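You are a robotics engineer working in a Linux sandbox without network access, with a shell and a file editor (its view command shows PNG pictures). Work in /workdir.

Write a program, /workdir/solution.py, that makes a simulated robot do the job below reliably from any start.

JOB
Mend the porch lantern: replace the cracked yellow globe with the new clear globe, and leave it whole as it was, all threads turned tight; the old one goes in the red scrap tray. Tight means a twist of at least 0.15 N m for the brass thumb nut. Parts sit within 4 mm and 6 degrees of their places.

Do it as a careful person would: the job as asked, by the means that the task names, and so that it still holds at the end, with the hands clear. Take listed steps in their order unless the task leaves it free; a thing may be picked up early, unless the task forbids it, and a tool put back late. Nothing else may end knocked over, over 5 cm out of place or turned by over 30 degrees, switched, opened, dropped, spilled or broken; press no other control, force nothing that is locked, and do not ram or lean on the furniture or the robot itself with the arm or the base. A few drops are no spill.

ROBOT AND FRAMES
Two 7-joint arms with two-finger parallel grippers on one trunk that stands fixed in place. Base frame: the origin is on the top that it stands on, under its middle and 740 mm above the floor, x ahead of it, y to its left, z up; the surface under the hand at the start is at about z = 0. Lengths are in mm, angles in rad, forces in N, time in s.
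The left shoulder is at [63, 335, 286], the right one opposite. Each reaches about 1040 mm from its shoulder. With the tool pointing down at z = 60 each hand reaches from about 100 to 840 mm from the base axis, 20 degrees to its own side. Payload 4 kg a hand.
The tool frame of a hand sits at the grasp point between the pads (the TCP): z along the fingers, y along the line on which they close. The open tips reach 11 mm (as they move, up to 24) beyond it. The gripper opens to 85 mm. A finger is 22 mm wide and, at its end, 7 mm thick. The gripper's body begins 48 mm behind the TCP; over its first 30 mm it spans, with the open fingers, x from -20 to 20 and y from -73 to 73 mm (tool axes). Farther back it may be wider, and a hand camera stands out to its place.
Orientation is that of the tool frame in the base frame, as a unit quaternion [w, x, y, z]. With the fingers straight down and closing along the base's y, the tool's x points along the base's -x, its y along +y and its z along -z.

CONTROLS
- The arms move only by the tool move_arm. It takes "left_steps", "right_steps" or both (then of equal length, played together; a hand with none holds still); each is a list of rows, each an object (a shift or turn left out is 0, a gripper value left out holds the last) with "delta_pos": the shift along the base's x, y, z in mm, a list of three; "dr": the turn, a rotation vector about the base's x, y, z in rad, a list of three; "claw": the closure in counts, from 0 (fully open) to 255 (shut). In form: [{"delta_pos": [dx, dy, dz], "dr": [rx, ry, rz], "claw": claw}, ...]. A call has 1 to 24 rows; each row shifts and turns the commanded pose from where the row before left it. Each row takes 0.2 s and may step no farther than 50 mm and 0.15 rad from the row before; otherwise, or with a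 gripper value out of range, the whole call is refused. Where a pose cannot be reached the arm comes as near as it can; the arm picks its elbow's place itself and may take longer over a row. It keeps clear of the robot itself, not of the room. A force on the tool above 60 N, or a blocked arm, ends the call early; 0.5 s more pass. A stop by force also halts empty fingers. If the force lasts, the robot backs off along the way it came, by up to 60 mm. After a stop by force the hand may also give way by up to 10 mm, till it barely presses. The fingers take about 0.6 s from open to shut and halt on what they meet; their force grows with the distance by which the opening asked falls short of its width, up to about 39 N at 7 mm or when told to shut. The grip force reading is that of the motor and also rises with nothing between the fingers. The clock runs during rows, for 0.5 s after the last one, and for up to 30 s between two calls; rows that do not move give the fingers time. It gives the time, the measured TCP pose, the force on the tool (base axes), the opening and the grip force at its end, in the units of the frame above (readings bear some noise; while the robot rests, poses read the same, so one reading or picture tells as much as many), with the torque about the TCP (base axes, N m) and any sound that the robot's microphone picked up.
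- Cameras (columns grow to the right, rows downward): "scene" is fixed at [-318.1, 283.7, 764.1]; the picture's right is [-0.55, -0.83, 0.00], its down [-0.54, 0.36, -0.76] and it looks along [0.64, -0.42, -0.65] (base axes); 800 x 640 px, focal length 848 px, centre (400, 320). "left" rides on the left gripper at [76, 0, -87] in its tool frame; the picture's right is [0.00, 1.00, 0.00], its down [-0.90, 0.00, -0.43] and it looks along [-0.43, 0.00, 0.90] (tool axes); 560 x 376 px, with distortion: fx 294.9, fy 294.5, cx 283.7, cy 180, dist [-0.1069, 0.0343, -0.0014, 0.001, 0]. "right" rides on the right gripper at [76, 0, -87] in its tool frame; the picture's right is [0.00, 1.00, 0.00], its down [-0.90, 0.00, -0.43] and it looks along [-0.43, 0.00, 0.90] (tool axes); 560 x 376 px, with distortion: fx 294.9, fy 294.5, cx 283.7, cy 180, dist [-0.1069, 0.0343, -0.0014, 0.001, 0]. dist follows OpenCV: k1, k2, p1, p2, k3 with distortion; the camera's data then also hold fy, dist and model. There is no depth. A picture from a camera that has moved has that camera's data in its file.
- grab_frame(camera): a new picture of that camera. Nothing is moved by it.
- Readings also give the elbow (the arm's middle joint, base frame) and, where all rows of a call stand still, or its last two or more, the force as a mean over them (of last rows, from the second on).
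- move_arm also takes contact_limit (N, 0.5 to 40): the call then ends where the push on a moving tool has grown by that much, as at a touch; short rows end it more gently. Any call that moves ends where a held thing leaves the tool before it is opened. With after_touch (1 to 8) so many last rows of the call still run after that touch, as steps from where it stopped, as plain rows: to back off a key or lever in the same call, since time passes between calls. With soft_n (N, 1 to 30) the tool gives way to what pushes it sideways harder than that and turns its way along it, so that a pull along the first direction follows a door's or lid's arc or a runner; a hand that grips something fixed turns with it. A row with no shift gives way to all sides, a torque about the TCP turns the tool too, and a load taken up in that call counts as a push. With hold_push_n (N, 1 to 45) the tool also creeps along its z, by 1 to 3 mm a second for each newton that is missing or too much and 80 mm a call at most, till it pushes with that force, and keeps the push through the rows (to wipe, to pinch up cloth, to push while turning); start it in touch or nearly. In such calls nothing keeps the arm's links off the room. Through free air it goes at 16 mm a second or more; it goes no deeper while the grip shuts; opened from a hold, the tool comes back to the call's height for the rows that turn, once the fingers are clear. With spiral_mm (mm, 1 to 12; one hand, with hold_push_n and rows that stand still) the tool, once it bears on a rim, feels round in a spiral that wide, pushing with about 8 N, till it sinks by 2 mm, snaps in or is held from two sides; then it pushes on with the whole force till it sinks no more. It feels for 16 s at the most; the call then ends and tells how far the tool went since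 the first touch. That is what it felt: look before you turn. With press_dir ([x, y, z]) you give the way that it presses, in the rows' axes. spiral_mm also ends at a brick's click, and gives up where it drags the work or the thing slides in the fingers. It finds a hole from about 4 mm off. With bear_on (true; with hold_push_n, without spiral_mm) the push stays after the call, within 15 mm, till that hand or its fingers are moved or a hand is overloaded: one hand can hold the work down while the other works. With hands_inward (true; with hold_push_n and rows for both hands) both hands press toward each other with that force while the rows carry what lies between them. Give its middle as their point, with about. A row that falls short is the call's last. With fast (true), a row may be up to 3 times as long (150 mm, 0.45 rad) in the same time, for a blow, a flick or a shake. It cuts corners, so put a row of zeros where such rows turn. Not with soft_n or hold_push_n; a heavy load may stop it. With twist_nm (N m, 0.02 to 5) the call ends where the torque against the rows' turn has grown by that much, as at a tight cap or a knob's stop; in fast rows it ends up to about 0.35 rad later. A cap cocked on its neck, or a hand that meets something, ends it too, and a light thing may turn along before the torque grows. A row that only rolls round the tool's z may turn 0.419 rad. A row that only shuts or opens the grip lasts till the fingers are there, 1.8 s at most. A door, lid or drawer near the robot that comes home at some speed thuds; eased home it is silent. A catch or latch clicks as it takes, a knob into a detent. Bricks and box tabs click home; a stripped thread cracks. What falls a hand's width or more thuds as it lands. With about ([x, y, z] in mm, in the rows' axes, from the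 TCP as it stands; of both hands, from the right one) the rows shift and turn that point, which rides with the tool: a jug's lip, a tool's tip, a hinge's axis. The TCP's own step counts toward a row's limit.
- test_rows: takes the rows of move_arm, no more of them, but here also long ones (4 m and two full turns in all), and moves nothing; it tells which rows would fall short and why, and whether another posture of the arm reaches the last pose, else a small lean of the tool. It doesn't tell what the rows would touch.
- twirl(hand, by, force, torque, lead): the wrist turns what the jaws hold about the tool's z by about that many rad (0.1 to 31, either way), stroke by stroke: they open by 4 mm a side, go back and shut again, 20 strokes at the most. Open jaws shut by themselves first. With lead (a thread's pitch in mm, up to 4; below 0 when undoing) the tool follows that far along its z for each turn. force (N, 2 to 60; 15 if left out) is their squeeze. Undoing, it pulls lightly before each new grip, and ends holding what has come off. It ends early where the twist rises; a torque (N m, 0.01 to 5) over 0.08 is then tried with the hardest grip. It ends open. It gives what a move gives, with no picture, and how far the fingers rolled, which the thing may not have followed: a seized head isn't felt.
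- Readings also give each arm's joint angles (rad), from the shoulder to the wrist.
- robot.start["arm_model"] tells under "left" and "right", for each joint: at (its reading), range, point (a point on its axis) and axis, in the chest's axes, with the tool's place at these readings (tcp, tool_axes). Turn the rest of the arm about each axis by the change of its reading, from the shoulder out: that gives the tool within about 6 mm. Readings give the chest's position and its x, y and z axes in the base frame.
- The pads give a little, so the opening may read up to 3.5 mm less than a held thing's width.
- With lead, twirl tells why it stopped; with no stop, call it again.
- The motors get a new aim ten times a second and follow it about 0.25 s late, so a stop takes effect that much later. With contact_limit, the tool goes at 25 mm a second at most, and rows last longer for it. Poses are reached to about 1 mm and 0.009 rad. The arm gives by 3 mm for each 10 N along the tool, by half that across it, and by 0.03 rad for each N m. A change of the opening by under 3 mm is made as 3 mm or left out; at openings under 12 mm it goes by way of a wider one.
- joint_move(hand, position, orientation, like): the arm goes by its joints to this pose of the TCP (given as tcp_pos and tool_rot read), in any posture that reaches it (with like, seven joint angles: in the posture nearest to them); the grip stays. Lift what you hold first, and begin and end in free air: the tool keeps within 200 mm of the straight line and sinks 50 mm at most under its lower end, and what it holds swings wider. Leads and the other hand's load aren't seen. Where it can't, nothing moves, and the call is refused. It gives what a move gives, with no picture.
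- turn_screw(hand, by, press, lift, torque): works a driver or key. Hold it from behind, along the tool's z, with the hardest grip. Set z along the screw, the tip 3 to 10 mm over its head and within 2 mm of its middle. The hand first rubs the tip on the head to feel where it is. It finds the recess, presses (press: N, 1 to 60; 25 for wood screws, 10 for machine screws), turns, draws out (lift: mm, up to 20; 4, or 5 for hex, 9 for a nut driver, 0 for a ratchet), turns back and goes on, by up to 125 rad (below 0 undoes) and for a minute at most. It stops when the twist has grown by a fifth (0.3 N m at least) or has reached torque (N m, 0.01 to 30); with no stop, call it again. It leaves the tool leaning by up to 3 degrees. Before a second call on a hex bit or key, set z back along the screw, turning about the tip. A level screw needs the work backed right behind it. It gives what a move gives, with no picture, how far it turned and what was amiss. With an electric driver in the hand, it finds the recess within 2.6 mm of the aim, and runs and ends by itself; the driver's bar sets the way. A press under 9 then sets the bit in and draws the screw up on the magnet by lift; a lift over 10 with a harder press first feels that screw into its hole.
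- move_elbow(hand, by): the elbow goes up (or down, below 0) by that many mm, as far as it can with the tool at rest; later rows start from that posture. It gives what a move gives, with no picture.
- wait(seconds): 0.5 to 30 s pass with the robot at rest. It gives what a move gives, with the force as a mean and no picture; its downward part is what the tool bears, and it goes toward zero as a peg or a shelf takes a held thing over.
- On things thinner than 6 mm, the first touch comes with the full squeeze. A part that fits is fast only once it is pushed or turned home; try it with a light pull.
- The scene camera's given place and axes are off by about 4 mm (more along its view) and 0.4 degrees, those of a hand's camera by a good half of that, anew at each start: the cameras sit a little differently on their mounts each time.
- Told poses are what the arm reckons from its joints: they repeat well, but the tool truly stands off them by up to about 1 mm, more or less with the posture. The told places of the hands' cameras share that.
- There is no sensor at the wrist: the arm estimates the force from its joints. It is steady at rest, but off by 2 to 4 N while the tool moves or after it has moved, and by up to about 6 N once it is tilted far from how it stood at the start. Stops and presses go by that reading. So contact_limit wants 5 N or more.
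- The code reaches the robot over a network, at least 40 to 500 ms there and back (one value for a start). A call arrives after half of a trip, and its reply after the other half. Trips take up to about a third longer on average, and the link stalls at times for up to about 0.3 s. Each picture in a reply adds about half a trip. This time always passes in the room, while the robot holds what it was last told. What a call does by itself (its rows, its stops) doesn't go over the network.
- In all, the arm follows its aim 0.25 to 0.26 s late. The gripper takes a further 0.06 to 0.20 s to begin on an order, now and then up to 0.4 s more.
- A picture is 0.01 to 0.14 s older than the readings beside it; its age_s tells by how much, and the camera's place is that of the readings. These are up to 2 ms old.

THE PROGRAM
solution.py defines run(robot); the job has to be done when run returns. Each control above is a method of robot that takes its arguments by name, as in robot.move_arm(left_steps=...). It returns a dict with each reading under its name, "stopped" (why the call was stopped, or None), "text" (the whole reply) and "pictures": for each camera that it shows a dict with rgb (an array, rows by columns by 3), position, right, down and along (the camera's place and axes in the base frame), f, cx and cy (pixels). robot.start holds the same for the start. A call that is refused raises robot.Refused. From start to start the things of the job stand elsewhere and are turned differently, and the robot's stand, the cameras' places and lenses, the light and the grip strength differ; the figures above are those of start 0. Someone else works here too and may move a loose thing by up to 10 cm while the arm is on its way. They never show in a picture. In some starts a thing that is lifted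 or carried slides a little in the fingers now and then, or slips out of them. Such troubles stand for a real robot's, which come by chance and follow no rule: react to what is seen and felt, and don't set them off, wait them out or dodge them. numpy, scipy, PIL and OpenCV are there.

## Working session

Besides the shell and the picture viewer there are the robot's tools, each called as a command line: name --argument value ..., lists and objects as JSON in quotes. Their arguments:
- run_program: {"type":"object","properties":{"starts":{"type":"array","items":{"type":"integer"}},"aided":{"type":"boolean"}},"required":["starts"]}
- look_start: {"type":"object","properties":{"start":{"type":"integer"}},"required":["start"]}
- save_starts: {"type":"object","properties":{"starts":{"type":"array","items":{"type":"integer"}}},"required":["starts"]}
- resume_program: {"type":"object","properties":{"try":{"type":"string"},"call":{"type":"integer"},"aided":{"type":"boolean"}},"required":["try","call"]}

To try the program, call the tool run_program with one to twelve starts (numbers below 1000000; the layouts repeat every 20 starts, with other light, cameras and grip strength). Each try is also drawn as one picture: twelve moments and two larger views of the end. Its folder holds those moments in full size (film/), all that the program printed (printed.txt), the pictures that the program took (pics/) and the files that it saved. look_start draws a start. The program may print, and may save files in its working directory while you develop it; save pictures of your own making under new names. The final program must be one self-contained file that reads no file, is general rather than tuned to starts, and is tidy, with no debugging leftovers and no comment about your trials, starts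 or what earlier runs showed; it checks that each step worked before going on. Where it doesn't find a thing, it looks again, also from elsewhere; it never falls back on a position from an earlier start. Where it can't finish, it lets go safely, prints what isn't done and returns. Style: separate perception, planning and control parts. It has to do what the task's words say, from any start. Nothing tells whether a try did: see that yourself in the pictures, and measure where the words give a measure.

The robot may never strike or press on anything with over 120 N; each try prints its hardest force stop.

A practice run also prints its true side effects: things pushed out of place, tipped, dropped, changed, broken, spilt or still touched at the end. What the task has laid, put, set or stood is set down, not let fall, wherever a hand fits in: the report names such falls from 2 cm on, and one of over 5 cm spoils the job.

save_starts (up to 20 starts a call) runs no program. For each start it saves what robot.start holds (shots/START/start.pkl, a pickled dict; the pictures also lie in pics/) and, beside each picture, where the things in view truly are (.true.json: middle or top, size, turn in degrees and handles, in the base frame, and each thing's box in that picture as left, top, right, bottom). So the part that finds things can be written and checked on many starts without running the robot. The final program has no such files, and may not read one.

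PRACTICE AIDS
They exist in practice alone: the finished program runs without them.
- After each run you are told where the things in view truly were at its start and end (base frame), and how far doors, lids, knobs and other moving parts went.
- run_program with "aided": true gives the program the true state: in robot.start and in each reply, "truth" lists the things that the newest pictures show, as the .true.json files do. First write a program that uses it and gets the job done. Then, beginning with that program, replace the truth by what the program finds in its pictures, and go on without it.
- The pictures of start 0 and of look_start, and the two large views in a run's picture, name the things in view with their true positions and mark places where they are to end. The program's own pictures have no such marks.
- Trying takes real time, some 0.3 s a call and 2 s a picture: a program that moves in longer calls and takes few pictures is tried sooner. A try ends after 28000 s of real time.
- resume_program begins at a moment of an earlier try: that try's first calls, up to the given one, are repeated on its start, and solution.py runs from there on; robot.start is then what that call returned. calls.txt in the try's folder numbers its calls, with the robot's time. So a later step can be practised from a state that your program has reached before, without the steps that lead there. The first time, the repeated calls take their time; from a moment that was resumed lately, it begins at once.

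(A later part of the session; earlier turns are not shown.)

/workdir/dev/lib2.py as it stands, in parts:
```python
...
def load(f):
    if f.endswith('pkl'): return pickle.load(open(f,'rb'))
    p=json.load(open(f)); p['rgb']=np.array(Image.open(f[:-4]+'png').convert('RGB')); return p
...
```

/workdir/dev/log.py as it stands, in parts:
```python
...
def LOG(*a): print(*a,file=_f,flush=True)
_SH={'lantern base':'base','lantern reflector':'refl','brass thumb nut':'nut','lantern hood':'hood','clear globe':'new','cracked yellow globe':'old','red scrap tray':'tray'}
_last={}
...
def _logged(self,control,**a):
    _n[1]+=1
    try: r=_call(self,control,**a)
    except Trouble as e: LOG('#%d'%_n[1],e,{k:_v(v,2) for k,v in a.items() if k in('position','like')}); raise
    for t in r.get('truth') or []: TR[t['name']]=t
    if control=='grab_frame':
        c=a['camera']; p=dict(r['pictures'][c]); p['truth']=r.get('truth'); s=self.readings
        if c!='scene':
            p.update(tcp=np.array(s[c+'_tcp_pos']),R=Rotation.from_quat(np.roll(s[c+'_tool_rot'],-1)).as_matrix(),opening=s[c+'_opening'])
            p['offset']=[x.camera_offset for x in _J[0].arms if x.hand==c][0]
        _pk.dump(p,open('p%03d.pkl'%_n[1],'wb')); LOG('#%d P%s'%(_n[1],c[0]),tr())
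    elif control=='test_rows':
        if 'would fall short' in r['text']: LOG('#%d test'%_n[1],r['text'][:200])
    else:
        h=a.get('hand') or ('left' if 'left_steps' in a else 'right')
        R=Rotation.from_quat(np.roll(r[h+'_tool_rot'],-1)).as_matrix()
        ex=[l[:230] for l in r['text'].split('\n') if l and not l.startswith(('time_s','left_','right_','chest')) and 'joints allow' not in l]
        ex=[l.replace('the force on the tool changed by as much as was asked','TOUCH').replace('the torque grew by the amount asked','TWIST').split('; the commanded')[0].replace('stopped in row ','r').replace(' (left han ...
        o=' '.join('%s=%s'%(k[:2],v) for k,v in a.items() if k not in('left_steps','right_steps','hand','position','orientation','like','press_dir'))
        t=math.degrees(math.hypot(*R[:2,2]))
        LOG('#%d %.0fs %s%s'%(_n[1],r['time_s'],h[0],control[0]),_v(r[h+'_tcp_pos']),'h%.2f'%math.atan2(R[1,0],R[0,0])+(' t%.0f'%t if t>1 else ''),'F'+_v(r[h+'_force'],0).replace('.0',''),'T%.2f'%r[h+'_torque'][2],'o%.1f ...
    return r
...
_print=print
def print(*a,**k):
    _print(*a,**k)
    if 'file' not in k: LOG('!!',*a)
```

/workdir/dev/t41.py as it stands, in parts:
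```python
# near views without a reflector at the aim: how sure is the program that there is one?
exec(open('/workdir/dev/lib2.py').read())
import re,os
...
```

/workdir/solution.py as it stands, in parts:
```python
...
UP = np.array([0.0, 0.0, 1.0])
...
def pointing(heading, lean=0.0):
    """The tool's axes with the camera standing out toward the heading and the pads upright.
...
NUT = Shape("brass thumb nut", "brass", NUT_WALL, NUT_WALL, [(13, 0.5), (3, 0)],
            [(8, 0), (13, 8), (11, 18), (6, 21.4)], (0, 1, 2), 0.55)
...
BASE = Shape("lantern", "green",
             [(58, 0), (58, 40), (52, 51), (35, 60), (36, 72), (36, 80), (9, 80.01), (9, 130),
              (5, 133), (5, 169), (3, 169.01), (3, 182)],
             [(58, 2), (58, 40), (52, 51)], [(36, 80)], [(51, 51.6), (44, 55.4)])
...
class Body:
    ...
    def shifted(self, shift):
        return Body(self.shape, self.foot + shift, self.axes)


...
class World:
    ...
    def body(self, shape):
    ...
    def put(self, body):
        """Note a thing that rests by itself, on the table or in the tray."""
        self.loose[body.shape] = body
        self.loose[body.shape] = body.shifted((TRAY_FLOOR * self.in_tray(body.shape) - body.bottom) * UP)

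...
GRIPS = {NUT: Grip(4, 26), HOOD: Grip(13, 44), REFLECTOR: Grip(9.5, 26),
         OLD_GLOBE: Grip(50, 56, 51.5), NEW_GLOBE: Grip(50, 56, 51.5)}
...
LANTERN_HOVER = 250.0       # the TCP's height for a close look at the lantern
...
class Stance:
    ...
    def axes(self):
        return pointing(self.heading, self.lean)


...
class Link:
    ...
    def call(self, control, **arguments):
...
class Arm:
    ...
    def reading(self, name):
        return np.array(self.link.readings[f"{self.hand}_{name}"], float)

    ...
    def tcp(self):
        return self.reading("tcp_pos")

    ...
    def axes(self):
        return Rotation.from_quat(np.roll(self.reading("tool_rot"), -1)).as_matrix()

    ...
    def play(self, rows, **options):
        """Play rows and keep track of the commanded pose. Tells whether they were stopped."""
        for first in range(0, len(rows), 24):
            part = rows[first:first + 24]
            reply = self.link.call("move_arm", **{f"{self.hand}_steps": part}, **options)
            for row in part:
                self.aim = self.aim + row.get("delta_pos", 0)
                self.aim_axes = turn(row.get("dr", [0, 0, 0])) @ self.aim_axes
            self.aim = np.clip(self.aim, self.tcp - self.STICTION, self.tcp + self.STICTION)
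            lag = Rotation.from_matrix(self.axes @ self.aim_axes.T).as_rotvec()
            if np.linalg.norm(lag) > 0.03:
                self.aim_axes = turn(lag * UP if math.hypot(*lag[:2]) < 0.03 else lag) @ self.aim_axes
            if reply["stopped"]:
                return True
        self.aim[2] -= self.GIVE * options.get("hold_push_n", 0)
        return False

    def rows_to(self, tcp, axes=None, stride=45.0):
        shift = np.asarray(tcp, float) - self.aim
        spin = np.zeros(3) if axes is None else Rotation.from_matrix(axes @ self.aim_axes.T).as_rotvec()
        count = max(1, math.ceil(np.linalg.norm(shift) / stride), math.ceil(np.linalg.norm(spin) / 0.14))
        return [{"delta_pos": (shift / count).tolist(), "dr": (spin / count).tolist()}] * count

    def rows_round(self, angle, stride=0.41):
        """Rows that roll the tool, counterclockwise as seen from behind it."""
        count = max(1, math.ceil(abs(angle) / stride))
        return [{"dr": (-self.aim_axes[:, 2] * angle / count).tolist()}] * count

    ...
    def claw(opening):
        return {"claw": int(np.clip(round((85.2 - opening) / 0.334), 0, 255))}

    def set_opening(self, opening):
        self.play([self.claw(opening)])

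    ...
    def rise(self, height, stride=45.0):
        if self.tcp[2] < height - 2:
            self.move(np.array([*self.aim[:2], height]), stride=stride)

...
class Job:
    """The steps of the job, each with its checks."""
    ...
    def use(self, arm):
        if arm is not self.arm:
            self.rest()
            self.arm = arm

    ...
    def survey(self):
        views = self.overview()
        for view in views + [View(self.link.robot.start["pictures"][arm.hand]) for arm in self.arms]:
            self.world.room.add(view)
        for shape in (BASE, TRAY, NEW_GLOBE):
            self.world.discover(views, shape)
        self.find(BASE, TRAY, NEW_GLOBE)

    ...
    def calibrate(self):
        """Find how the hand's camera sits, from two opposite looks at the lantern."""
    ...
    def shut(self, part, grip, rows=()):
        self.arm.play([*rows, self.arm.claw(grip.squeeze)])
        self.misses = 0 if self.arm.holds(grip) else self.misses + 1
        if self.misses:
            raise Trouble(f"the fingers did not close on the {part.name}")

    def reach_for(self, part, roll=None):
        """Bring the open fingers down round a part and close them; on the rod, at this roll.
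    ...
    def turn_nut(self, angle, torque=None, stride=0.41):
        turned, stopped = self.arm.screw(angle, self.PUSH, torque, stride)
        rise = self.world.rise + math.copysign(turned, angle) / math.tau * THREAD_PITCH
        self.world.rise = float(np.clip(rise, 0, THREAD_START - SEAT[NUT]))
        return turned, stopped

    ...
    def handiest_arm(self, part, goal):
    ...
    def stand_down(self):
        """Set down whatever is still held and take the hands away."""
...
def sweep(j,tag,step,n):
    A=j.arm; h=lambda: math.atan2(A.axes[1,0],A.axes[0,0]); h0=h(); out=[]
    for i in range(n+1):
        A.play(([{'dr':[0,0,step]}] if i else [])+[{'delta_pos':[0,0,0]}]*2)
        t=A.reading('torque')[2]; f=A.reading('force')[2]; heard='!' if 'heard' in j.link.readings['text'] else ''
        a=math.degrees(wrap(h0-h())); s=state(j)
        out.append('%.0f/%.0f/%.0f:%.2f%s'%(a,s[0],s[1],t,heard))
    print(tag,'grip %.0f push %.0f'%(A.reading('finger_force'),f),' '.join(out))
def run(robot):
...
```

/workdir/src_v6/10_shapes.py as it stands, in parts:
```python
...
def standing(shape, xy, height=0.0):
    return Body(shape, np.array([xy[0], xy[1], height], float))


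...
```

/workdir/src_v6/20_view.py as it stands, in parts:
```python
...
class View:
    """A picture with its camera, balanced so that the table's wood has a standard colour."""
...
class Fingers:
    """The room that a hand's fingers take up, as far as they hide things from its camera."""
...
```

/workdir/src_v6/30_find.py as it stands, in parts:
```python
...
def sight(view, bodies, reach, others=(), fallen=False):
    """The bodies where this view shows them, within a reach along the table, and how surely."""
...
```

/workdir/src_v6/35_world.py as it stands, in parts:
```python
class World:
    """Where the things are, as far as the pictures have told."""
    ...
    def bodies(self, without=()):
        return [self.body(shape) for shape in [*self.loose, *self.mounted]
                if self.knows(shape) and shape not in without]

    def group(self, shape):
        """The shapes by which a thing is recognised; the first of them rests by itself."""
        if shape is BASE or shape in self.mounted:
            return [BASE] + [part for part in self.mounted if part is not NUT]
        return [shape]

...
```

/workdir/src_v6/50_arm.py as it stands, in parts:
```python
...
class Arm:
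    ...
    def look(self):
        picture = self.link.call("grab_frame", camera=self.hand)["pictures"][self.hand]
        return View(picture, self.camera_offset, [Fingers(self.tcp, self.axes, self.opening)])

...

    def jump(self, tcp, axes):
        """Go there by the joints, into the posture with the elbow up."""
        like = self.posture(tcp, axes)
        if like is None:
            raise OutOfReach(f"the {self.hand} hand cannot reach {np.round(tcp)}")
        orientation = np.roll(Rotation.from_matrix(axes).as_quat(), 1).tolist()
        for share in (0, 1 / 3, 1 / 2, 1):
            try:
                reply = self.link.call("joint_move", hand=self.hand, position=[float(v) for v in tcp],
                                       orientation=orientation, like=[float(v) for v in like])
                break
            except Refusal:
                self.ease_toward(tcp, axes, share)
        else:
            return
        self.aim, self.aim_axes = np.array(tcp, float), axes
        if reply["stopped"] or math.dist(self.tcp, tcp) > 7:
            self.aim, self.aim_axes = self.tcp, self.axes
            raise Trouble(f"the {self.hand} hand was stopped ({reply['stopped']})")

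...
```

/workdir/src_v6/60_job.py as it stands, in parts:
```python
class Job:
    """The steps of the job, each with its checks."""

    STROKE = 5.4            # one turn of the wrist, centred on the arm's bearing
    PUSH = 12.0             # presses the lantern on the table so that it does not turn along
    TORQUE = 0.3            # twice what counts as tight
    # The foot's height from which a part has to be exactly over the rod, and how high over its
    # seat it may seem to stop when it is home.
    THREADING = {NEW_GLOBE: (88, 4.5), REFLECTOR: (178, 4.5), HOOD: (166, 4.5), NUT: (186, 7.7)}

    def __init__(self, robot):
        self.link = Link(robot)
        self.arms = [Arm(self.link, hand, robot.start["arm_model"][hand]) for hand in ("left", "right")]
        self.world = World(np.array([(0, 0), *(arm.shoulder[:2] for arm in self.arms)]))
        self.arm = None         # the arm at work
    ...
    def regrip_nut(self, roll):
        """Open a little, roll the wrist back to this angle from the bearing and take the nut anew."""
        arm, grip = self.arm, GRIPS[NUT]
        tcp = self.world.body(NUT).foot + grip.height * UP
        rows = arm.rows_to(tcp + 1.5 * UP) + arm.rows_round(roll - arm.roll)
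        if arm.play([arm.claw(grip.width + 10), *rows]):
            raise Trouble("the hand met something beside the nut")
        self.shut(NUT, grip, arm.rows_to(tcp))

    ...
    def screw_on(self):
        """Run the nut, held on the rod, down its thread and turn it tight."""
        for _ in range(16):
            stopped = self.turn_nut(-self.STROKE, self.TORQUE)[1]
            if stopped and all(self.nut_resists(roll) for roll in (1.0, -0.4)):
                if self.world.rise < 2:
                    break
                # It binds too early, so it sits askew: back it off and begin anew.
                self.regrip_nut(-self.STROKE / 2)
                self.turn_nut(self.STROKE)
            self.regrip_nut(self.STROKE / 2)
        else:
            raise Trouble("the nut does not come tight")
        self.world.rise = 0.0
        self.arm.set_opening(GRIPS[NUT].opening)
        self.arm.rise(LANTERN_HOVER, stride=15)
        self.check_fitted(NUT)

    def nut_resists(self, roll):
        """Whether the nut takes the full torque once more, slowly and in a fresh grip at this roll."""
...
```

```bash
cd /workdir && cat > dev/x11.py <<'E'
# ways of doing the last turn: nut angle gained against lantern drag
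S={}
def state(j):
    r=j.link.call('grab_frame',camera=j.arm.hand); names=[t['name'] for t in r['truth']]
    n,b=TR['brass thumb nut'],TR['lantern base']
    rel=n['yaw']-b['yaw']; S.setdefault('r',rel); S.setdefault('b',b['yaw']); S.setdefault('c',np.array(n['centre'][:2]))
    c=np.array(n['centre'][:2]); turn_=(b['yaw']-S['b']+180)%360-180; S['b']=b['yaw']; moved=c-S['c']
    if np.linalg.norm(moved)>1.5:
        j.world.put(j.world.body(BASE).shifted(np.append(moved,0))); S['c']=c
    return '%+.0f'%(-((rel-S['r']+180)%360-180))+('(b%+.0f)'%turn_ if abs(turn_)>1 else '')+('(m%.0f)'%np.linalg.norm(moved) if np.linalg.norm(moved)>1.5 else '')+('' if 'lantern base' in names else '?')
def regrip(j,roll,lift=0.0):
    arm,grip=j.arm,GRIPS[NUT]; tcp=j.world.body(NUT).foot+(grip.height+lift)*UP
    arm.play([arm.claw(grip.width+10),*arm.rows_to(tcp+1.5*UP),*arm.rows_round(roll-arm.roll)])
    j.shut(NUT,grip,arm.rows_to(tcp))
def variant(j,name,roll):
    A=j.arm; lift,push={'hi12':(3,12),'no':(0,0),'p12':(0,12),'p22':(0,22),'hi20':(3,20),'twirl':(0,0)}[name]
    regrip(j,roll,lift)
    if name=='twirl':
        r=j.link.call('twirl',hand=A.hand,by=0.8,torque=0.4,force=60,lead=1.0); A.aim,A.aim_axes=A.tcp,pointing(math.atan2(A.axes[0,1],-A.axes[1,1]))
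        return ' '.join(l for l in r['text'].split('\n') if l and not l.startswith(('time_s','left_','right_','chest')))[:170]
    rows=[{'delta_pos':[0,0,0]}]*(3 if push else 0)+A.rows_round(-0.8)
    A.play(rows,**({'hold_push_n':float(push)} if push else {}))
    return 'z%.0f F%.0f T%.2f'%(A.tcp[2],A.reading('force')[2],A.reading('torque')[2])
def run(robot):
    j=Job(robot)
    try:
        j.survey(); j.use(j.handiest_arm(NUT,None)); j.calibrate(); A=j.arm
        j.reach_for(NUT,-1.3); state(j)
        print('hand',A.hand,'grip %.0f'%A.reading('finger_force'))
        names=['hi12','no','p12','p22','hi20','twirl']; k=int(abs(S['b']))%6
        for name in (names[k:]+names[:k]+['hi12','p22']):
            j.turn_nut(2.6); out=['undone '+state(j)]
            regrip(j,2.0); j.turn_nut(-4.0,j.TORQUE); out.append('fast '+state(j))
            for roll in (0.9,0.1):
                t=variant(j,name,roll); out.append(state(j)+' '+t)
            print(name,' | '.join(out))
            regrip(j,-1.3)
        A.set_opening(46); A.aim=A.tcp; A.rise(LANTERN_HOVER)
    except Exception: _print(_tb.format_exc()[-400:])
    j.stand_down()
E
cat src/*.py dev/log.py dev/x11.py > solution.py; python3 -c "import ast;ast.parse(open('solution.py').read())"
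```

```text
(no output)
```

run_program --starts '[112,118,125,134,136,141,143,147]' --aided true

```text
start 112: the program ran to its end; ended at 292 s after 157 calls; force stops 0; side effects: none; picture: runs/029_start112/film.png
truly, at the start (base frame, mm): lantern base middle [328.0, -169.0, 91.0], turned -85.0 degrees; clear globe middle [158.0, -1.0, 38.0], turned 47.0 degrees; lantern hood middle [328.0, -166.0, 161.0], turned -85.0 degrees; brass thumb nut middle [328.0, -166.0, 184.0], turned -85.0 degrees; cracked yellow globe middle [328.0, -166.0, 110.0], turned -85.0 degrees; scrap top [290.0, 105.0, 4.0], turned -90.0 degrees; lantern leaflet middle [595.0, -64.0, 133.0], turned -97.0 degrees; red scrap tray middle [290.0, 105.0, 15.0], turned -90.0 degrees
truly, at the end (base frame, mm): lantern base middle [328.0, -169.0, 91.0], turned -87.0 degrees; clear globe middle [158.0, -1.0, 38.0], turned 47.0 degrees; lantern hood middle [327.0, -166.0, 160.0], turned -4.0 degrees; brass thumb nut middle [328.0, -166.0, 184.0], turned -92.0 degrees; cracked yellow globe middle [328.0, -167.0, 110.0], turned -87.0 degrees; scrap top [290.0, 105.0, 4.0], turned -90.0 degrees
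hand right grip 28
no undone -145 | fast +1 | +3(b-3) z200 F1 T0.41 | +3 z200 F0 T0.12
p12 undone -108 | fast +7 | +8 z197 F12 T0.43 | +11 z197 F12 T0.44
p22 undone -87 | fast +1 | +6 z197 F22 T0.61 | +10 z197 F22 T0.34
hi20 undone -86 | fast +2 | +5 z197 F23 T0.76 | +6 z197 F18 T0.15
twirl undone -61 | fast -5 | +2 fingers rolled: 0.803 strokes: 1 | +2 fingers rolled: 0.803 strokes: 1
hi12 undone -146 | fast -82 | -37 z204 F13 T0.13 | -4 z201 F9 T0.21
hi12 undone -148 | fast +6 | +6 z198 F8 T0.62 | +6 z199 F8 T0.28
p22 undone -87 | fast -0 | +5 z197 F24 T0.66 | +5 z197 F20 T0.38

start 118: the program ran to its end; ended at 305 s after 157 calls; force stops 0; side effects: none; picture: runs/029_start118/film.png
truly, at the start (base frame, mm): lantern base middle [277.0, -30.0, 91.0], turned -117.0 degrees; clear globe middle [320.0, -162.0, 38.0], turned 88.0 degrees; lantern hood middle [278.0, -28.0, 161.0], turned -117.0 degrees; brass thumb nut middle [278.0, -28.0, 184.0], turned -117.0 degrees; cracked yellow globe middle [278.0, -28.0, 110.0], turned -117.0 degrees; scrap top [240.0, 205.0, 4.0], turned -90.0 degrees; lantern leaflet middle [534.0, 81.0, 133.0], turned -77.0 degrees; red scrap tray middle [240.0, 205.0, 15.0], turned -90.0 degrees
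truly, at the end (base frame, mm): lantern base middle [278.0, -29.0, 91.0], turned -133.0 degrees; clear globe middle [320.0, -162.0, 38.0], turned 88.0 degrees; lantern hood middle [280.0, -27.0, 160.0], turned -85.0 degrees; brass thumb nut middle [280.0, -27.0, 184.0], turned -138.0 degrees; cracked yellow globe middle [280.0, -27.0, 110.0], turned -133.0 degrees; scrap top [240.0, 205.0, 4.0], turned -90.0 degrees
hand left grip 35
p22 undone -145 | fast -1 | +5 z197 F23 T0.17 | +6 z197 F21 T0.16
hi20 undone -104 | fast -3 | -0 z197 F19 T0.31 | +6 z197 F21 T0.20
twirl undone -115 | fast +12 | +12 fingers rolled: 0.803 strokes: 1 | +12 fingers rolled: 0.803 strokes: 1
hi12 undone -82 | fast -30 | +1 z202 F9 T0.23 | +3 z198 F9 T0.18
no undone -116 | fast -3 | +3(b-5) z200 F0 T0.09 | +3(b-15) z201 F0 T0.11
p12 undone -113 | fast +2(m2) | +5 z197 F13 T0.19 | +6 z197 F10 T0.30
hi12 undone -102(b+2) | fast -2 | +1 z198 F9 T0.28 | +2 z200 F9 T0.16
p22 undone -104 | fast -2 | -0 z197 F22 T-0.02 | +5 z197 F20 T0.40

start 125: the program ran to its end; ended at 306 s after 157 calls; force stops 0; side effects: none; picture: runs/029_start125/film.png
truly, at the start (base frame, mm): lantern base middle [318.0, -113.0, 91.0], turned -79.0 degrees; clear globe middle [147.0, -64.0, 38.0], turned 69.0 degrees; lantern hood middle [317.0, -110.0, 161.0], turned -79.0 degrees; brass thumb nut middle [317.0, -110.0, 184.0], turned -79.0 degrees; cracked yellow globe middle [317.0, -110.0, 110.0], turned -79.0 degrees; scrap top [290.0, 155.0, 4.0], turned -90.0 degrees; lantern leaflet middle [574.0, -19.0, 133.0], turned -95.0 degrees
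truly, at the end (base frame, mm): lantern base middle [321.0, -99.0, 91.0], turned -111.0 degrees; clear globe middle [147.0, -64.0, 38.0], turned 69.0 degrees; lantern hood middle [322.0, -95.0, 160.0], turned -59.0 degrees; brass thumb nut middle [322.0, -96.0, 184.0], turned -118.0 degrees; cracked yellow globe middle [323.0, -95.0, 110.0], turned -112.0 degrees; scrap top [290.0, 155.0, 4.0], turned -90.0 degrees
hand right grip 37
no undone -147 | fast -2 | +4(b-5) z199 F0 T0.19 | +5(b-34)(m2) z200 F-0 T0.14
p12 undone -94(b+7)(m4) | fast -3 | +5 z197 F8 T0.53 | +6 z196 F10 T0.15
p22 undone -57(b+2) | fast +2(b-3)(m2) | +10 z196 F21 T0.22 | +11 z197 F22 T0.44
hi20 undone -85(b+6)(m2) | fast -6 | +2 z196 F15 T0.51 | +4 z197 F17 T0.22
twirl undone -144 | fast +3 | +4(b-4) fingers rolled: 0.803 strokes: 1 | +4(b-15) fingers rolled: 0.803 strokes: 1
hi12 undone -100(b+5)(m2) | fast -1 | +3 z200 F8 T0.15 | +5 z200 F9 T0.22
hi12 undone -93(b+7)(m3) | fast +3 | +4 z200 F7 T0.29 | +4(b-4)(m2) z200 F8 T0.31
p22 undone -92(b+7)(m2) | fast +2 | +6 z197 F20 T0.32 | +6 z196 F19 T0.23

start 134: the program ran to its end; ended at 306 s after 157 calls; force stops 0; side effects: none; picture: runs/029_start134/film.png
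truly, at the start (base frame, mm): lantern base middle [143.0, -5.0, 91.0], turned -87.0 degrees; clear globe middle [319.0, -53.0, 38.0], turned 82.0 degrees; lantern hood middle [142.0, -2.0, 161.0], turned -87.0 degrees; brass thumb nut middle [142.0, -2.0, 184.0], turned -87.0 degrees; cracked yellow globe middle [142.0, -2.0, 110.0], turned -87.0 degrees; scrap top [190.0, 205.0, 4.0], turned -90.0 degrees; lantern leaflet middle [484.0, 94.0, 133.0], turned -86.0 degrees; red scrap tray middle [190.0, 205.0, 15.0], turned -90.0 degrees
truly, at the end (base frame, mm): lantern base middle [142.0, -1.0, 91.0], turned -150.0 degrees; clear globe middle [319.0, -53.0, 38.0], turned 82.0 degrees; lantern hood middle [144.0, 1.0, 160.0], turned -155.0 degrees; brass thumb nut middle [145.0, 0.0, 184.0], turned -156.0 degrees; cracked yellow globe middle [144.0, 1.0, 110.0], turned -150.0 degrees; scrap top [190.0, 205.0, 4.0], turned -90.0 degrees
hand left grip 39
p22 undone -149 | fast +1 | +11 z197 F20 T0.31 | +12 z196 F19 T0.34
hi20 undone -68 | fast +5 | +6 z197 F14 T0.36 | +6 z196 F14 T0.45
twirl undone -127 | fast -8 | +5(b-5) fingers rolled: 0.332 strokes: 2 stopped: the twist at the wrist rose to the torque asked for | +6(b-15)(m3) fingers rolled: 0.803 strokes: 2
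hi12 undone -114 | fast -5 | +4 z201 F8 T0.53 | +5 z201 F9 T0.18
no undone -118 | fast -0 | +7(b-21) z200 F-3 T0.03 | +7(b-24) z201 F-1 T0.39
p12 undone -101 | fast -1 | +5 z197 F12 T0.29 | +5 z198 F8 T0.46
hi12 undone -131 | fast +6 | +6 z199 F7 T0.24 | +6 z200 F7 T0.59
p22 undone -130 | fast -2 | +2 z196 F24 T0.37 | +6 z197 F23 T0.69

start 136: the program ran to its end; ended at 297 s after 157 calls; force stops 0; side effects: none; picture: runs/029_start136/film.png
truly, at the start (base frame, mm): lantern base middle [188.0, -128.0, 91.0], turned -87.0 degrees; clear globe middle [182.0, -267.0, 38.0], turned -169.0 degrees; lantern hood middle [188.0, -125.0, 161.0], turned -87.0 degrees; brass thumb nut middle [188.0, -125.0, 184.0], turned -87.0 degrees; scrap top [190.0, 55.0, 4.0], turned -90.0 degrees; lantern leaflet middle [441.0, -17.0, 133.0], turned -76.0 degrees
truly, at the end (base frame, mm): lantern base middle [189.0, -128.0, 91.0], turned -93.0 degrees; clear globe middle [182.0, -267.0, 38.0], turned -169.0 degrees; lantern hood middle [189.0, -124.0, 160.0], turned -16.0 degrees; brass thumb nut middle [189.0, -125.0, 184.0], turned -99.0 degrees; cracked yellow globe middle [188.0, -126.0, 110.0], turned -93.0 degrees; scrap top [190.0, 55.0, 4.0], turned -90.0 degrees
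hand left grip 29
p22 undone -131 | fast +2 | +8 z197 F21 T0.09 | +9 z197 F21 T0.17
hi20 undone -98 | fast -0 | +9 z197 F18 T0.07 | +10 z197 F20 T0.25
twirl undone -90 | fast -2 | +3 fingers rolled: 0.803 strokes: 1 | +3 fingers rolled: 0.803 strokes: 1
hi12 undone -102 | fast +6 | +6 z198 F6 T0.09 | +6 z198 F7 T0.15
no undone -100 | fast +2 | +5 z200 F-0 T-0.14 | +4(b-6) z200 F-1 T0.07
p12 undone -103 | fast -4 | +6 z197 F12 T0.15 | +8 z197 F10 T0.16
hi12 undone -102 | fast -1 | +1 z197 F9 T0.18 | +1 z198 F7 T0.11
p22 undone -135 | fast +4 | +6 z197 F22 T0.02 | +6 z198 F22 T0.03

start 141: the program ran to its end; ended at 335 s after 158 calls; force stops 0; side effects: none; picture: runs/029_start141/film.png
truly, at the start (base frame, mm): lantern base middle [189.0, -52.0, 91.0], turned -74.0 degrees; clear globe middle [312.0, 24.0, 38.0], turned 178.0 degrees; lantern hood middle [188.0, -49.0, 161.0], turned -74.0 degrees; brass thumb nut middle [188.0, -49.0, 184.0], turned -74.0 degrees; scrap top [290.0, 155.0, 4.0], turned -90.0 degrees; lantern leaflet middle [564.0, 45.0, 133.0], turned -96.0 degrees; red scrap tray middle [290.0, 155.0, 15.0], turned -90.0 degrees
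truly, at the end (base frame, mm): lantern base middle [197.0, -44.0, 91.0], turned 175.0 degrees; clear globe middle [312.0, 24.0, 38.0], turned 178.0 degrees; lantern hood middle [200.0, -44.0, 160.0], turned -177.0 degrees; brass thumb nut middle [200.0, -45.0, 184.0], turned 168.0 degrees; cracked yellow globe middle [200.0, -44.0, 110.0], turned 175.0 degrees; scrap top [290.0, 155.0, 4.0], turned -90.0 degrees
hand left grip 40
p12 undone -148 | fast -0 | +6 z197 F8 T0.41 | +6 z197 F9 T0.32
p22 undone -118 | fast +3(b+2) | +9 z197 F23 T0.43 | +8 z197 F22 T0.44
hi20 undone -80(b+6)(m3) | fast -3 | +4 z198 F14 T0.38 | +4 z197 F16 T0.27
twirl undone -140(m2) | fast +6(b-13)(m9) | +6(b-22) fingers rolled: 0.803 strokes: 2 | +5(b-38)(m2) fingers rolled: 0.803 strokes: 1
hi12 undone -125 | fast -10 | +5 z201 F8 T0.30 | +6(b-7)(m2) z201 F8 T0.53
no undone -132 | fast -2 | +8(b-12) z200 F1 T0.32 | +8(b-37) z200 F2 T-0.05
hi12 undone -86(b+7) | fast +6 | +6 z201 F9 T0.64 | +7 z200 F8 T0.32
p22 undone -143 | fast +4 | +5 z197 F20 T0.34 | +7 z197 F23 T0.27

start 143: the program ran to its end; ended at 343 s after 157 calls; force stops 0; side effects: none; picture: runs/029_start143/film.png
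truly, at the start (base frame, mm): lantern base middle [261.0, -42.0, 91.0], turned 94.0 degrees; clear globe middle [128.0, 125.0, 38.0], turned 21.0 degrees; lantern hood middle [261.0, -45.0, 161.0], turned 94.0 degrees; brass thumb nut middle [261.0, -45.0, 184.0], turned 94.0 degrees; cracked yellow globe middle [261.0, -45.0, 110.0], turned 94.0 degrees; scrap top [68.0, -140.0, 4.0], turned 97.0 degrees
truly, at the end (base frame, mm): lantern base middle [265.0, -44.0, 91.0], turned 68.0 degrees; clear globe middle [128.0, 125.0, 38.0], turned 21.0 degrees; lantern hood middle [264.0, -46.0, 160.0], turned 84.0 degrees; brass thumb nut middle [264.0, -47.0, 184.0], turned 60.0 degrees; cracked yellow globe middle [266.0, -47.0, 110.0], turned 68.0 degrees; scrap top [68.0, -140.0, 4.0], turned 97.0 degrees
hand left grip 43
hi20 undone -142 | fast -7 | +1 z198 F17 T0.17 | +4 z198 F15 T0.24
twirl undone -142 | fast +3 | +5 fingers rolled: 0.017 strokes: 2 stopped: the twist at the wrist rose to the torque asked for | +5 fingers rolled: 0.803 strokes: 2
hi12 undone -142 | fast +2 | +4 z199 F9 T0.35 | +4 z199 F9 T0.19
no undone -142 | fast -6 | +4(b-8) z200 F-1 T0.07 | +7(b-18) z200 F-0 T0.11
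p12 undone -100(b+2) | fast -3 | +7 z198 F10 T0.29 | +9 z198 F10 T0.15
p22 undone -106 | fast -42 | -6 z198 F23 T0.06 | +5 z198 F21 T0.29
hi12 undone -106 | fast -12 | +3 z200 F8 T0.08 | +4 z199 F8 T0.20
p22 undone -122 | fast +4 | +8(b-2)(m4) z198 F20 T0.35 | +9 z198 F24 T-0.03

start 147: the program ran to its end; ended at 340 s after 157 calls; force stops 0; side effects: none; picture: runs/029_start147/film.png
truly, at the start (base frame, mm): lantern base middle [341.0, -177.0, 91.0], turned -102.0 degrees; clear globe middle [215.0, -245.0, 38.0], turned 61.0 degrees; lantern hood middle [342.0, -174.0, 161.0], turned -102.0 degrees; brass thumb nut middle [342.0, -174.0, 184.0], turned -102.0 degrees; cracked yellow globe middle [342.0, -174.0, 110.0], turned -102.0 degrees; scrap top [290.0, 55.0, 4.0], turned -90.0 degrees; lantern leaflet middle [563.0, -107.0, 133.0], turned -93.0 degrees
truly, at the end (base frame, mm): lantern base middle [294.0, -132.0, 91.0], turned 179.0 degrees; clear globe middle [215.0, -245.0, 38.0], turned 61.0 degrees; lantern hood middle [298.0, -132.0, 160.0], turned -110.0 degrees; brass thumb nut middle [297.0, -132.0, 184.0], turned 171.0 degrees; cracked yellow globe middle [297.0, -131.0, 110.0], turned 179.0 degrees; scrap top [290.0, 55.0, 4.0], turned -90.0 degrees
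hand right grip 27
hi12 undone -128 | fast -3(b-3)(m2) | -1 z198 F9 T0.15 | +1 z199 F8 T0.31
no undone -132 | fast +4(b-6)(m5) | +4(b-13)(m3) z199 F-0 T0.15 | +5(b-13)(m4) z200 F-0 T0.19
p12 undone -102(b+6)(m4) | fast +6(b-26)(m14) | +7 z197 F12 T0.25 | +8(b-4)(m3) z197 F13 T0.42
p22 undone -97(b+2) | fast -1(b-3)(m2) | +8 z197 F21 T0.18 | +9 z197 F24 T0.13
hi20 undone -85 | fast +11(b-14)(m9) | +12 z197 F20 T-0.03 | +14(b-5)(m4) z197 F20 T0.37
twirl undone -36(b+19)(m9) | fast -1 | +1(b-7) fingers rolled: 0.803 strokes: 1 | +2 fingers rolled: 0.803 strokes: 1
hi12 undone -111(b+5)(m3) | fast -4 | -0 z199 F7 T0.25 | -0(b-2)(m2) z198 F8 T0.34
p22 undone -141 | fast +4(b-10)(m7) | +7 z197 F24 T0.30 | +8(b-5)(m4) z197 F24 T0.35
```

```bash
cd /workdir; cat src/*.py > solution.py; md5sum solution.py; cat dev/lib2.py; sed -n 75,175p src/35_world.py
```

```text
df3e25afc58c711a3ff725ef54c3a5f4  solution.py
exec(open('/workdir/dev/lib.py').read())
import json
from PIL import Image
def load(f):
    if f.endswith('pkl'): return pickle.load(open(f,'rb'))
    p=json.load(open(f)); p['rgb']=np.array(Image.open(f[:-4]+'png').convert('RGB')); return p
def lp(d,n): return load(glob.glob('/workdir/runs/%s/pics/%03d_*.json'%(d,n))[0])

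    def track(self, view, shape, reach, keep_rest=False):
        """Bring a thing's place up to date from a near view. Tells whether it was seen."""
        group = self.group(shape)
        bodies, others = [self.body(s) for s in group], self.bodies(group)
        fallen = group[0] in self.fallen and not keep_rest
        seen, surety = sight(view, bodies, reach, others, fallen)
        if surety < self.CERTAIN:
            elsewhere = max(search([view], bodies, 130, others, fallen), key=self.trust, default=None)
            if elsewhere and self.trust(elsewhere) > max(surety, self.SURE) + 0.05:
                seen, surety = elsewhere
        if surety < self.SURE:
            self.rule_out(group[0])
            return False
        self.put(seen[0])
        return True

    def discover(self, views, shape):
        """Look for a thing all over the table."""
        group = self.group(shape)
        guess = stack(TABLE_MIDDLE, group[1:]) if group[0] is BASE else [standing(shape, TABLE_MIDDLE)]
        found = search(views, guess, TABLE_REACH, self.bodies(group), group[0] in self.fallen)
        best = max(found, key=self.trust, default=None)
        if best and self.trust(best) > self.SURE:
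            self.put(best[0][0])

    def shows(self, view, part):
        """Whether the view shows the part itself where it is thought to be."""
        return sight(view, [self.body(part)], 2.5, self.bodies([part]))[1] > self.LIKELY

    def discover_on_rod(self, view, part):
        """Look for a part that has dropped on the rod, where it may sit high and askew."""
        foot = self.body(BASE).foot
        if part is NUT:
            height, spans = THREAD_START, shifts([4, 0, 0], [0, 4, 0], 2 * UP)
        else:
            leeway, tilt = (6, 0.2) if part.hollow else ((BASE.height - SEAT[part]) / 2, 0.5)
            height = SEAT[part] + leeway
            spans = shifts([18 * tilt, 0, 0], [0, 18 * tilt, 0], leeway * UP)
            spans += tilts([tilt, 0, 0], [0, tilt, 0])
        (seen,), rating = fit(view, [standing(part, foot, height)], spans, self.bodies())
        if rating * math.sqrt(colour_share(view, [seen], self.bodies())) > self.SURE:
            height = height if part is NUT else seen.middle[2] - part.height / 2
            self.mount(part, max(0.0, height - SEAT[part]))
            self.perch = seen.shifted(-foot) if seen.askew and part is HOOD else None


class Hold:
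    """How a part sits between the fingers, in the tool's axes."""

    def __init__(self, body, grip, tcp, axes):
        self.shape, self.grip = body.shape, grip
        self.part = Body(body.shape, (body.foot - tcp) @ axes, axes.T @ body.axes)
        self.square_up()

    def square_up(self):
        """The pads centre the part and bring its axis into their plane."""
        part = self.part
        spin = np.cross(part.axis, unit(part.axis * [1, 0, 1]))
        self.part = part.moved(np.concatenate([-part.middle * [0, 1, 0], spin]), part.middle)

    @property
    def lean(self):
        """The lean of the tool at which the part is upright."""
        x, _, z = self.part.axis
        return wrap(math.atan2(x, -z) - QUARTER) + QUARTER

    def placed(self, tcp, axes):
        """The part in the base frame, for this pose of the tool."""
        return Body(self.shape, tcp + axes @ self.part.foot, axes @ self.part.axes)

    def follow(self, view, tcp, axes):
        """Compare the part's outline with what is expected. Tells whether the part has slid."""
        if abs(self.lean) > 0.45:
            # Held so far aslant, it does not show enough of its outline.
            return False
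        x, y, z = axes.T
        guess = self.placed(tcp, axes)
        if self.shape is NUT:
            # Its outline is too round to tell how it has slid.
            (seen,), _ = fit(view, [guess], shifts(7 * x, 2 * y))
            return abs((seen.foot - guess.foot) @ x) > 2.8
        spans = shifts(5 * x, 2 * y, 8 * z) + tilts(0.3 * y)
        (seen,), _ = fit(view, [guess.shifted(-3 * UP)], spans, pivot=tcp + 16 * z)
        change = np.append((seen.foot - guess.foot) @ axes, math.dist(seen.axis, guess.axis))
        if (np.abs(change) < [1.8, math.inf, 2.5, 0.06]).all():
            return False
        self.part = Body(self.shape, (seen.foot - tcp) @ axes, axes.T @ seen.axes)
        self.square_up()
        return True

    def tool_pose(self, point, heading, lean=None):
        """The tool's pose that rests the part on this point; upright unless the lean is given."""
        axes = pointing(heading, self.lean if lean is None else lean)
        part = self.placed(np.zeros(3), axes)
        return point - [*part.middle[:2], part.bottom], axes


def camera_error(sightings):
    """A thing's true xy and the camera's offset, from (seen place, camera's axes) pairs."""
    matrix = np.vstack([np.hstack([np.eye(3)[:, :2], -axes]) for _, axes in sightings])
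```

```bash
cd /workdir && cat dev/lib.py | head -30; nproc; cat > dev/t42.py <<'E'
exec(open('/workdir/dev/lib2.py').read())
from multiprocessing import Pool
import time
def one(f):
    p=load(f)
    if 'tcp' not in p or p['tcp'][2]>206 or not p.get('truth'): return None
    T={t['name']:t for t in p['truth']}
    if 'brass thumb nut' not in T: return None
    c=np.array(T['brass thumb nut']['centre'][:2],float)
    rng=np.random.default_rng(abs(hash(f))%2**31); a=rng.uniform(0,6.28); d=rng.uniform(0,14)
    w=World(np.array([(0,0),(63,335),(63,-335)],float)); w.put(standing(BASE,c+d*np.array([math.cos(a),math.sin(a)])))
    v=View(p,p['offset'],[Fingers(p['tcp'],p['R'],p['opening'])])
    t=time.process_time()
    g=w.group(BASE); seen,s=sight(v,[w.body(x) for x in g],14,w.bodies(g))
    return f.split('/')[-2],round(s,2),(seen[0].foot[:2]-c).round(1),round(time.process_time()-t,1)
fs=sorted(glob.glob('/workdir/runs/029_*/p*.pkl'))[::2]
with Pool(8) as P: R=[r for r in P.map(one,fs) if r]
for d in sorted({r[0] for r in R}):
    x=[r for r in R if r[0]==d]; e=np.array([r[2] for r in x]); s=np.array([r[1] for r in x])
    print(d,len(x),'surety min %.2f med %.2f'%(s.min(),np.median(s)),'err mean',e.mean(0).round(1),'max',np.linalg.norm(e,axis=1).max().round(1),'t',x[0][3])
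E
timeout 560 python3 dev/t42.py
```

```text
import glob,pickle
src=''.join(open(f).read() for f in sorted(glob.glob('/workdir/src/*.py')))
exec(compile(src,'sol','exec'))
def loadv(f,offset=(0,0,0)):
    p=pickle.load(open(f,'rb'))
    bl=[Fingers(p['tcp'],p['R'],p['opening'])] if 'tcp' in p else []
    v=View(p,offset,bl); v.p=p; v.T={t['name']:t for t in (p.get('truth') or [])}
    return v
def draw(v,bodies,others=(),half=None,out=360,label=''):
    m=Match(v,bodies,others,bodies[0].foot); uv=v.project(m.points)
    if len(uv)==0: uv=v.project(bodies[0].foot[None])
    c=(uv.min(0)+uv.max(0))/2; half=half or max(20,(uv.max(0)-uv.min(0)).max()*0.62); s=out/2/half
    A=np.array([[s,0,out/2-s*c[0]],[0,s,out/2-s*c[1]]],float)
    im=cv2.warpAffine(np.ascontiguousarray(v.p['rgb']),A,(out,out),flags=cv2.INTER_CUBIC)
    for q in (uv-c)*s+out/2: cv2.circle(im,(int(q[0]*8),int(q[1]*8)),8,(255,0,255),-1,cv2.LINE_AA,3)
    cv2.putText(im,label,(4,14),0,0.45,(255,255,0),1,cv2.LINE_AA)
    return im
def sheet(ims,cols,f='/workdir/viz/a.png'):
    while len(ims)%cols: ims.append(np.zeros_like(ims[0]))
    cv2.imwrite(f,np.vstack([np.hstack(ims[i:i+cols]) for i in range(0,len(ims),cols)])[...,::-1])
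2
029_start112 16 surety min 0.59 med 0.64 err mean [-0.9  0.4] max 2.3 t 0.2
029_start118 16 surety min 0.58 med 0.61 err mean [-0.6  0.2] max 1.6 t 0.2
029_start125 16 surety min 0.56 med 0.62 err mean [0.3 0.7] max 1.4 t 0.2
029_start134 16 surety min 0.57 med 0.66 err mean [-0.3  0.3] max 0.9 t 0.2
029_start136 16 surety min 0.60 med 0.68 err mean [-0.6 -0.3] max 1.4 t 0.2
029_start141 16 surety min 0.52 med 0.58 err mean [-0.2  0.7] max 1.7 t 0.2
029_start143 16 surety min 0.54 med 0.59 err mean [0.2 0.2] max 1.2 t 0.2
029_start147 16 surety min 0.58 med 0.64 err mean [-0.3  0.7] max 1.4 t 0.1
```

```bash
cd /workdir && cat dev/ed.py && python3 - <<'E'
exec(open('/workdir/dev/ed.py').read())
import os; os.chdir('/workdir')
def rep(f,a,b):
    s=open(f).read(); assert s.count(a)==1,(f,a,s.count(a)); open(f,'w').write(s.replace(a,b))
rep('src/35_world.py','''    def discover(self, views, shape):
''','''    def note_drag(self, view):
        """Follow the lantern, if the view shows that the work on the nut has dragged it aside."""
        group = self.group(BASE)
        (seen, *_), surety = sight(view, [self.body(shape) for shape in group], 14, self.bodies(group))
        if surety > self.SURE and math.dist(seen.foot[:2], self.body(BASE).foot[:2]) > 2.5:
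            self.put(seen)

    def discover(self, views, shape):
''')
rep('src/50_arm.py','''    def jump(self, tcp, axes):
''','''    def cinch(self, angle, push):
        """Build up the push, then turn as hard as the grip allows: the pads slip at the end."""
        self.play([{"delta_pos": [0, 0, 0]}] * 3 + self.rows_round(angle), hold_push_n=push)

    def jump(self, tcp, axes):
''')
rep('src/60_job.py','''    TORQUE = 0.3            # twice what counts as tight
''','''    FIRM_PUSH = 22.0        # the same for the last turns
    TORQUE = 0.3            # tells that the nut is home; it includes the fingertips' drag on the hood
''')
rep('src/60_job.py','''        arm, grip = self.arm, GRIPS[NUT]
        tcp = self.world.body(NUT).foot + grip.height * UP
''','''        arm, grip = self.arm, GRIPS[NUT]
        self.world.note_drag(arm.look())
        tcp = self.world.body(NUT).foot + grip.height * UP
''')
rep('src/60_job.py','''        self.world.rise = 0.0
        self.arm.set_opening(GRIPS[NUT].opening)
''','''        self.world.rise = 0.0
        for roll in (0.9, 0.1):
            self.regrip_nut(roll)
            self.arm.cinch(-0.8, self.FIRM_PUSH)
        self.arm.set_opening(GRIPS[NUT].opening)
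''')
E
cat src/*.py > solution.py; python3 dev/chk.py | grep -v "unused local"; diff -r src_v6 src; md5sum solution.py; rm -rf src_v7; cp -r src src_v7
```

```text
def sub(f,a,b):
    f='/workdir/src/'+f; s=open(f).read(); assert s.count(a)==1,(f,s.count(a),a); open(f,'w').write(s.replace(a,b))
def cut(f,a,b,new):
    f='/workdir/src/'+f; s=open(f).read(); i=s.index(a); j=s.index(b,i); open(f,'w').write(s[:i]+new+s[j:])
1716 lines
diff -r src_v6/35_world.py src/35_world.py
91a92,98
>     def note_drag(self, view):
>         """Follow the lantern, if the view shows that the work on the nut has dragged it aside."""
>         group = self.group(BASE)
>         (seen, *_), surety = sight(view, [self.body(shape) for shape in group], 14, self.bodies(group))
>         if surety > self.SURE and math.dist(seen.foot[:2], self.body(BASE).foot[:2]) > 2.5:
>             self.put(seen)
> 
diff -r src_v6/50_arm.py src/50_arm.py
202a203,206
>     def cinch(self, angle, push):
>         """Build up the push, then turn as hard as the grip allows: the pads slip at the end."""
>         self.play([{"delta_pos": [0, 0, 0]}] * 3 + self.rows_round(angle), hold_push_n=push)
> 
diff -r src_v6/60_job.py src/60_job.py
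6c6,7
<     TORQUE = 0.3            # twice what counts as tight
---
>     FIRM_PUSH = 22.0        # the same for the last turns
>     TORQUE = 0.3            # tells that the nut is home; it includes the fingertips' drag on the hood
336a338
>         self.world.note_drag(arm.look())
391a394,396
>         for roll in (0.9, 0.1):
>             self.regrip_nut(roll)
>             self.arm.cinch(-0.8, self.FIRM_PUSH)
6f98c0389caf76c22cd2d13e8a9b1af9  solution.py
```

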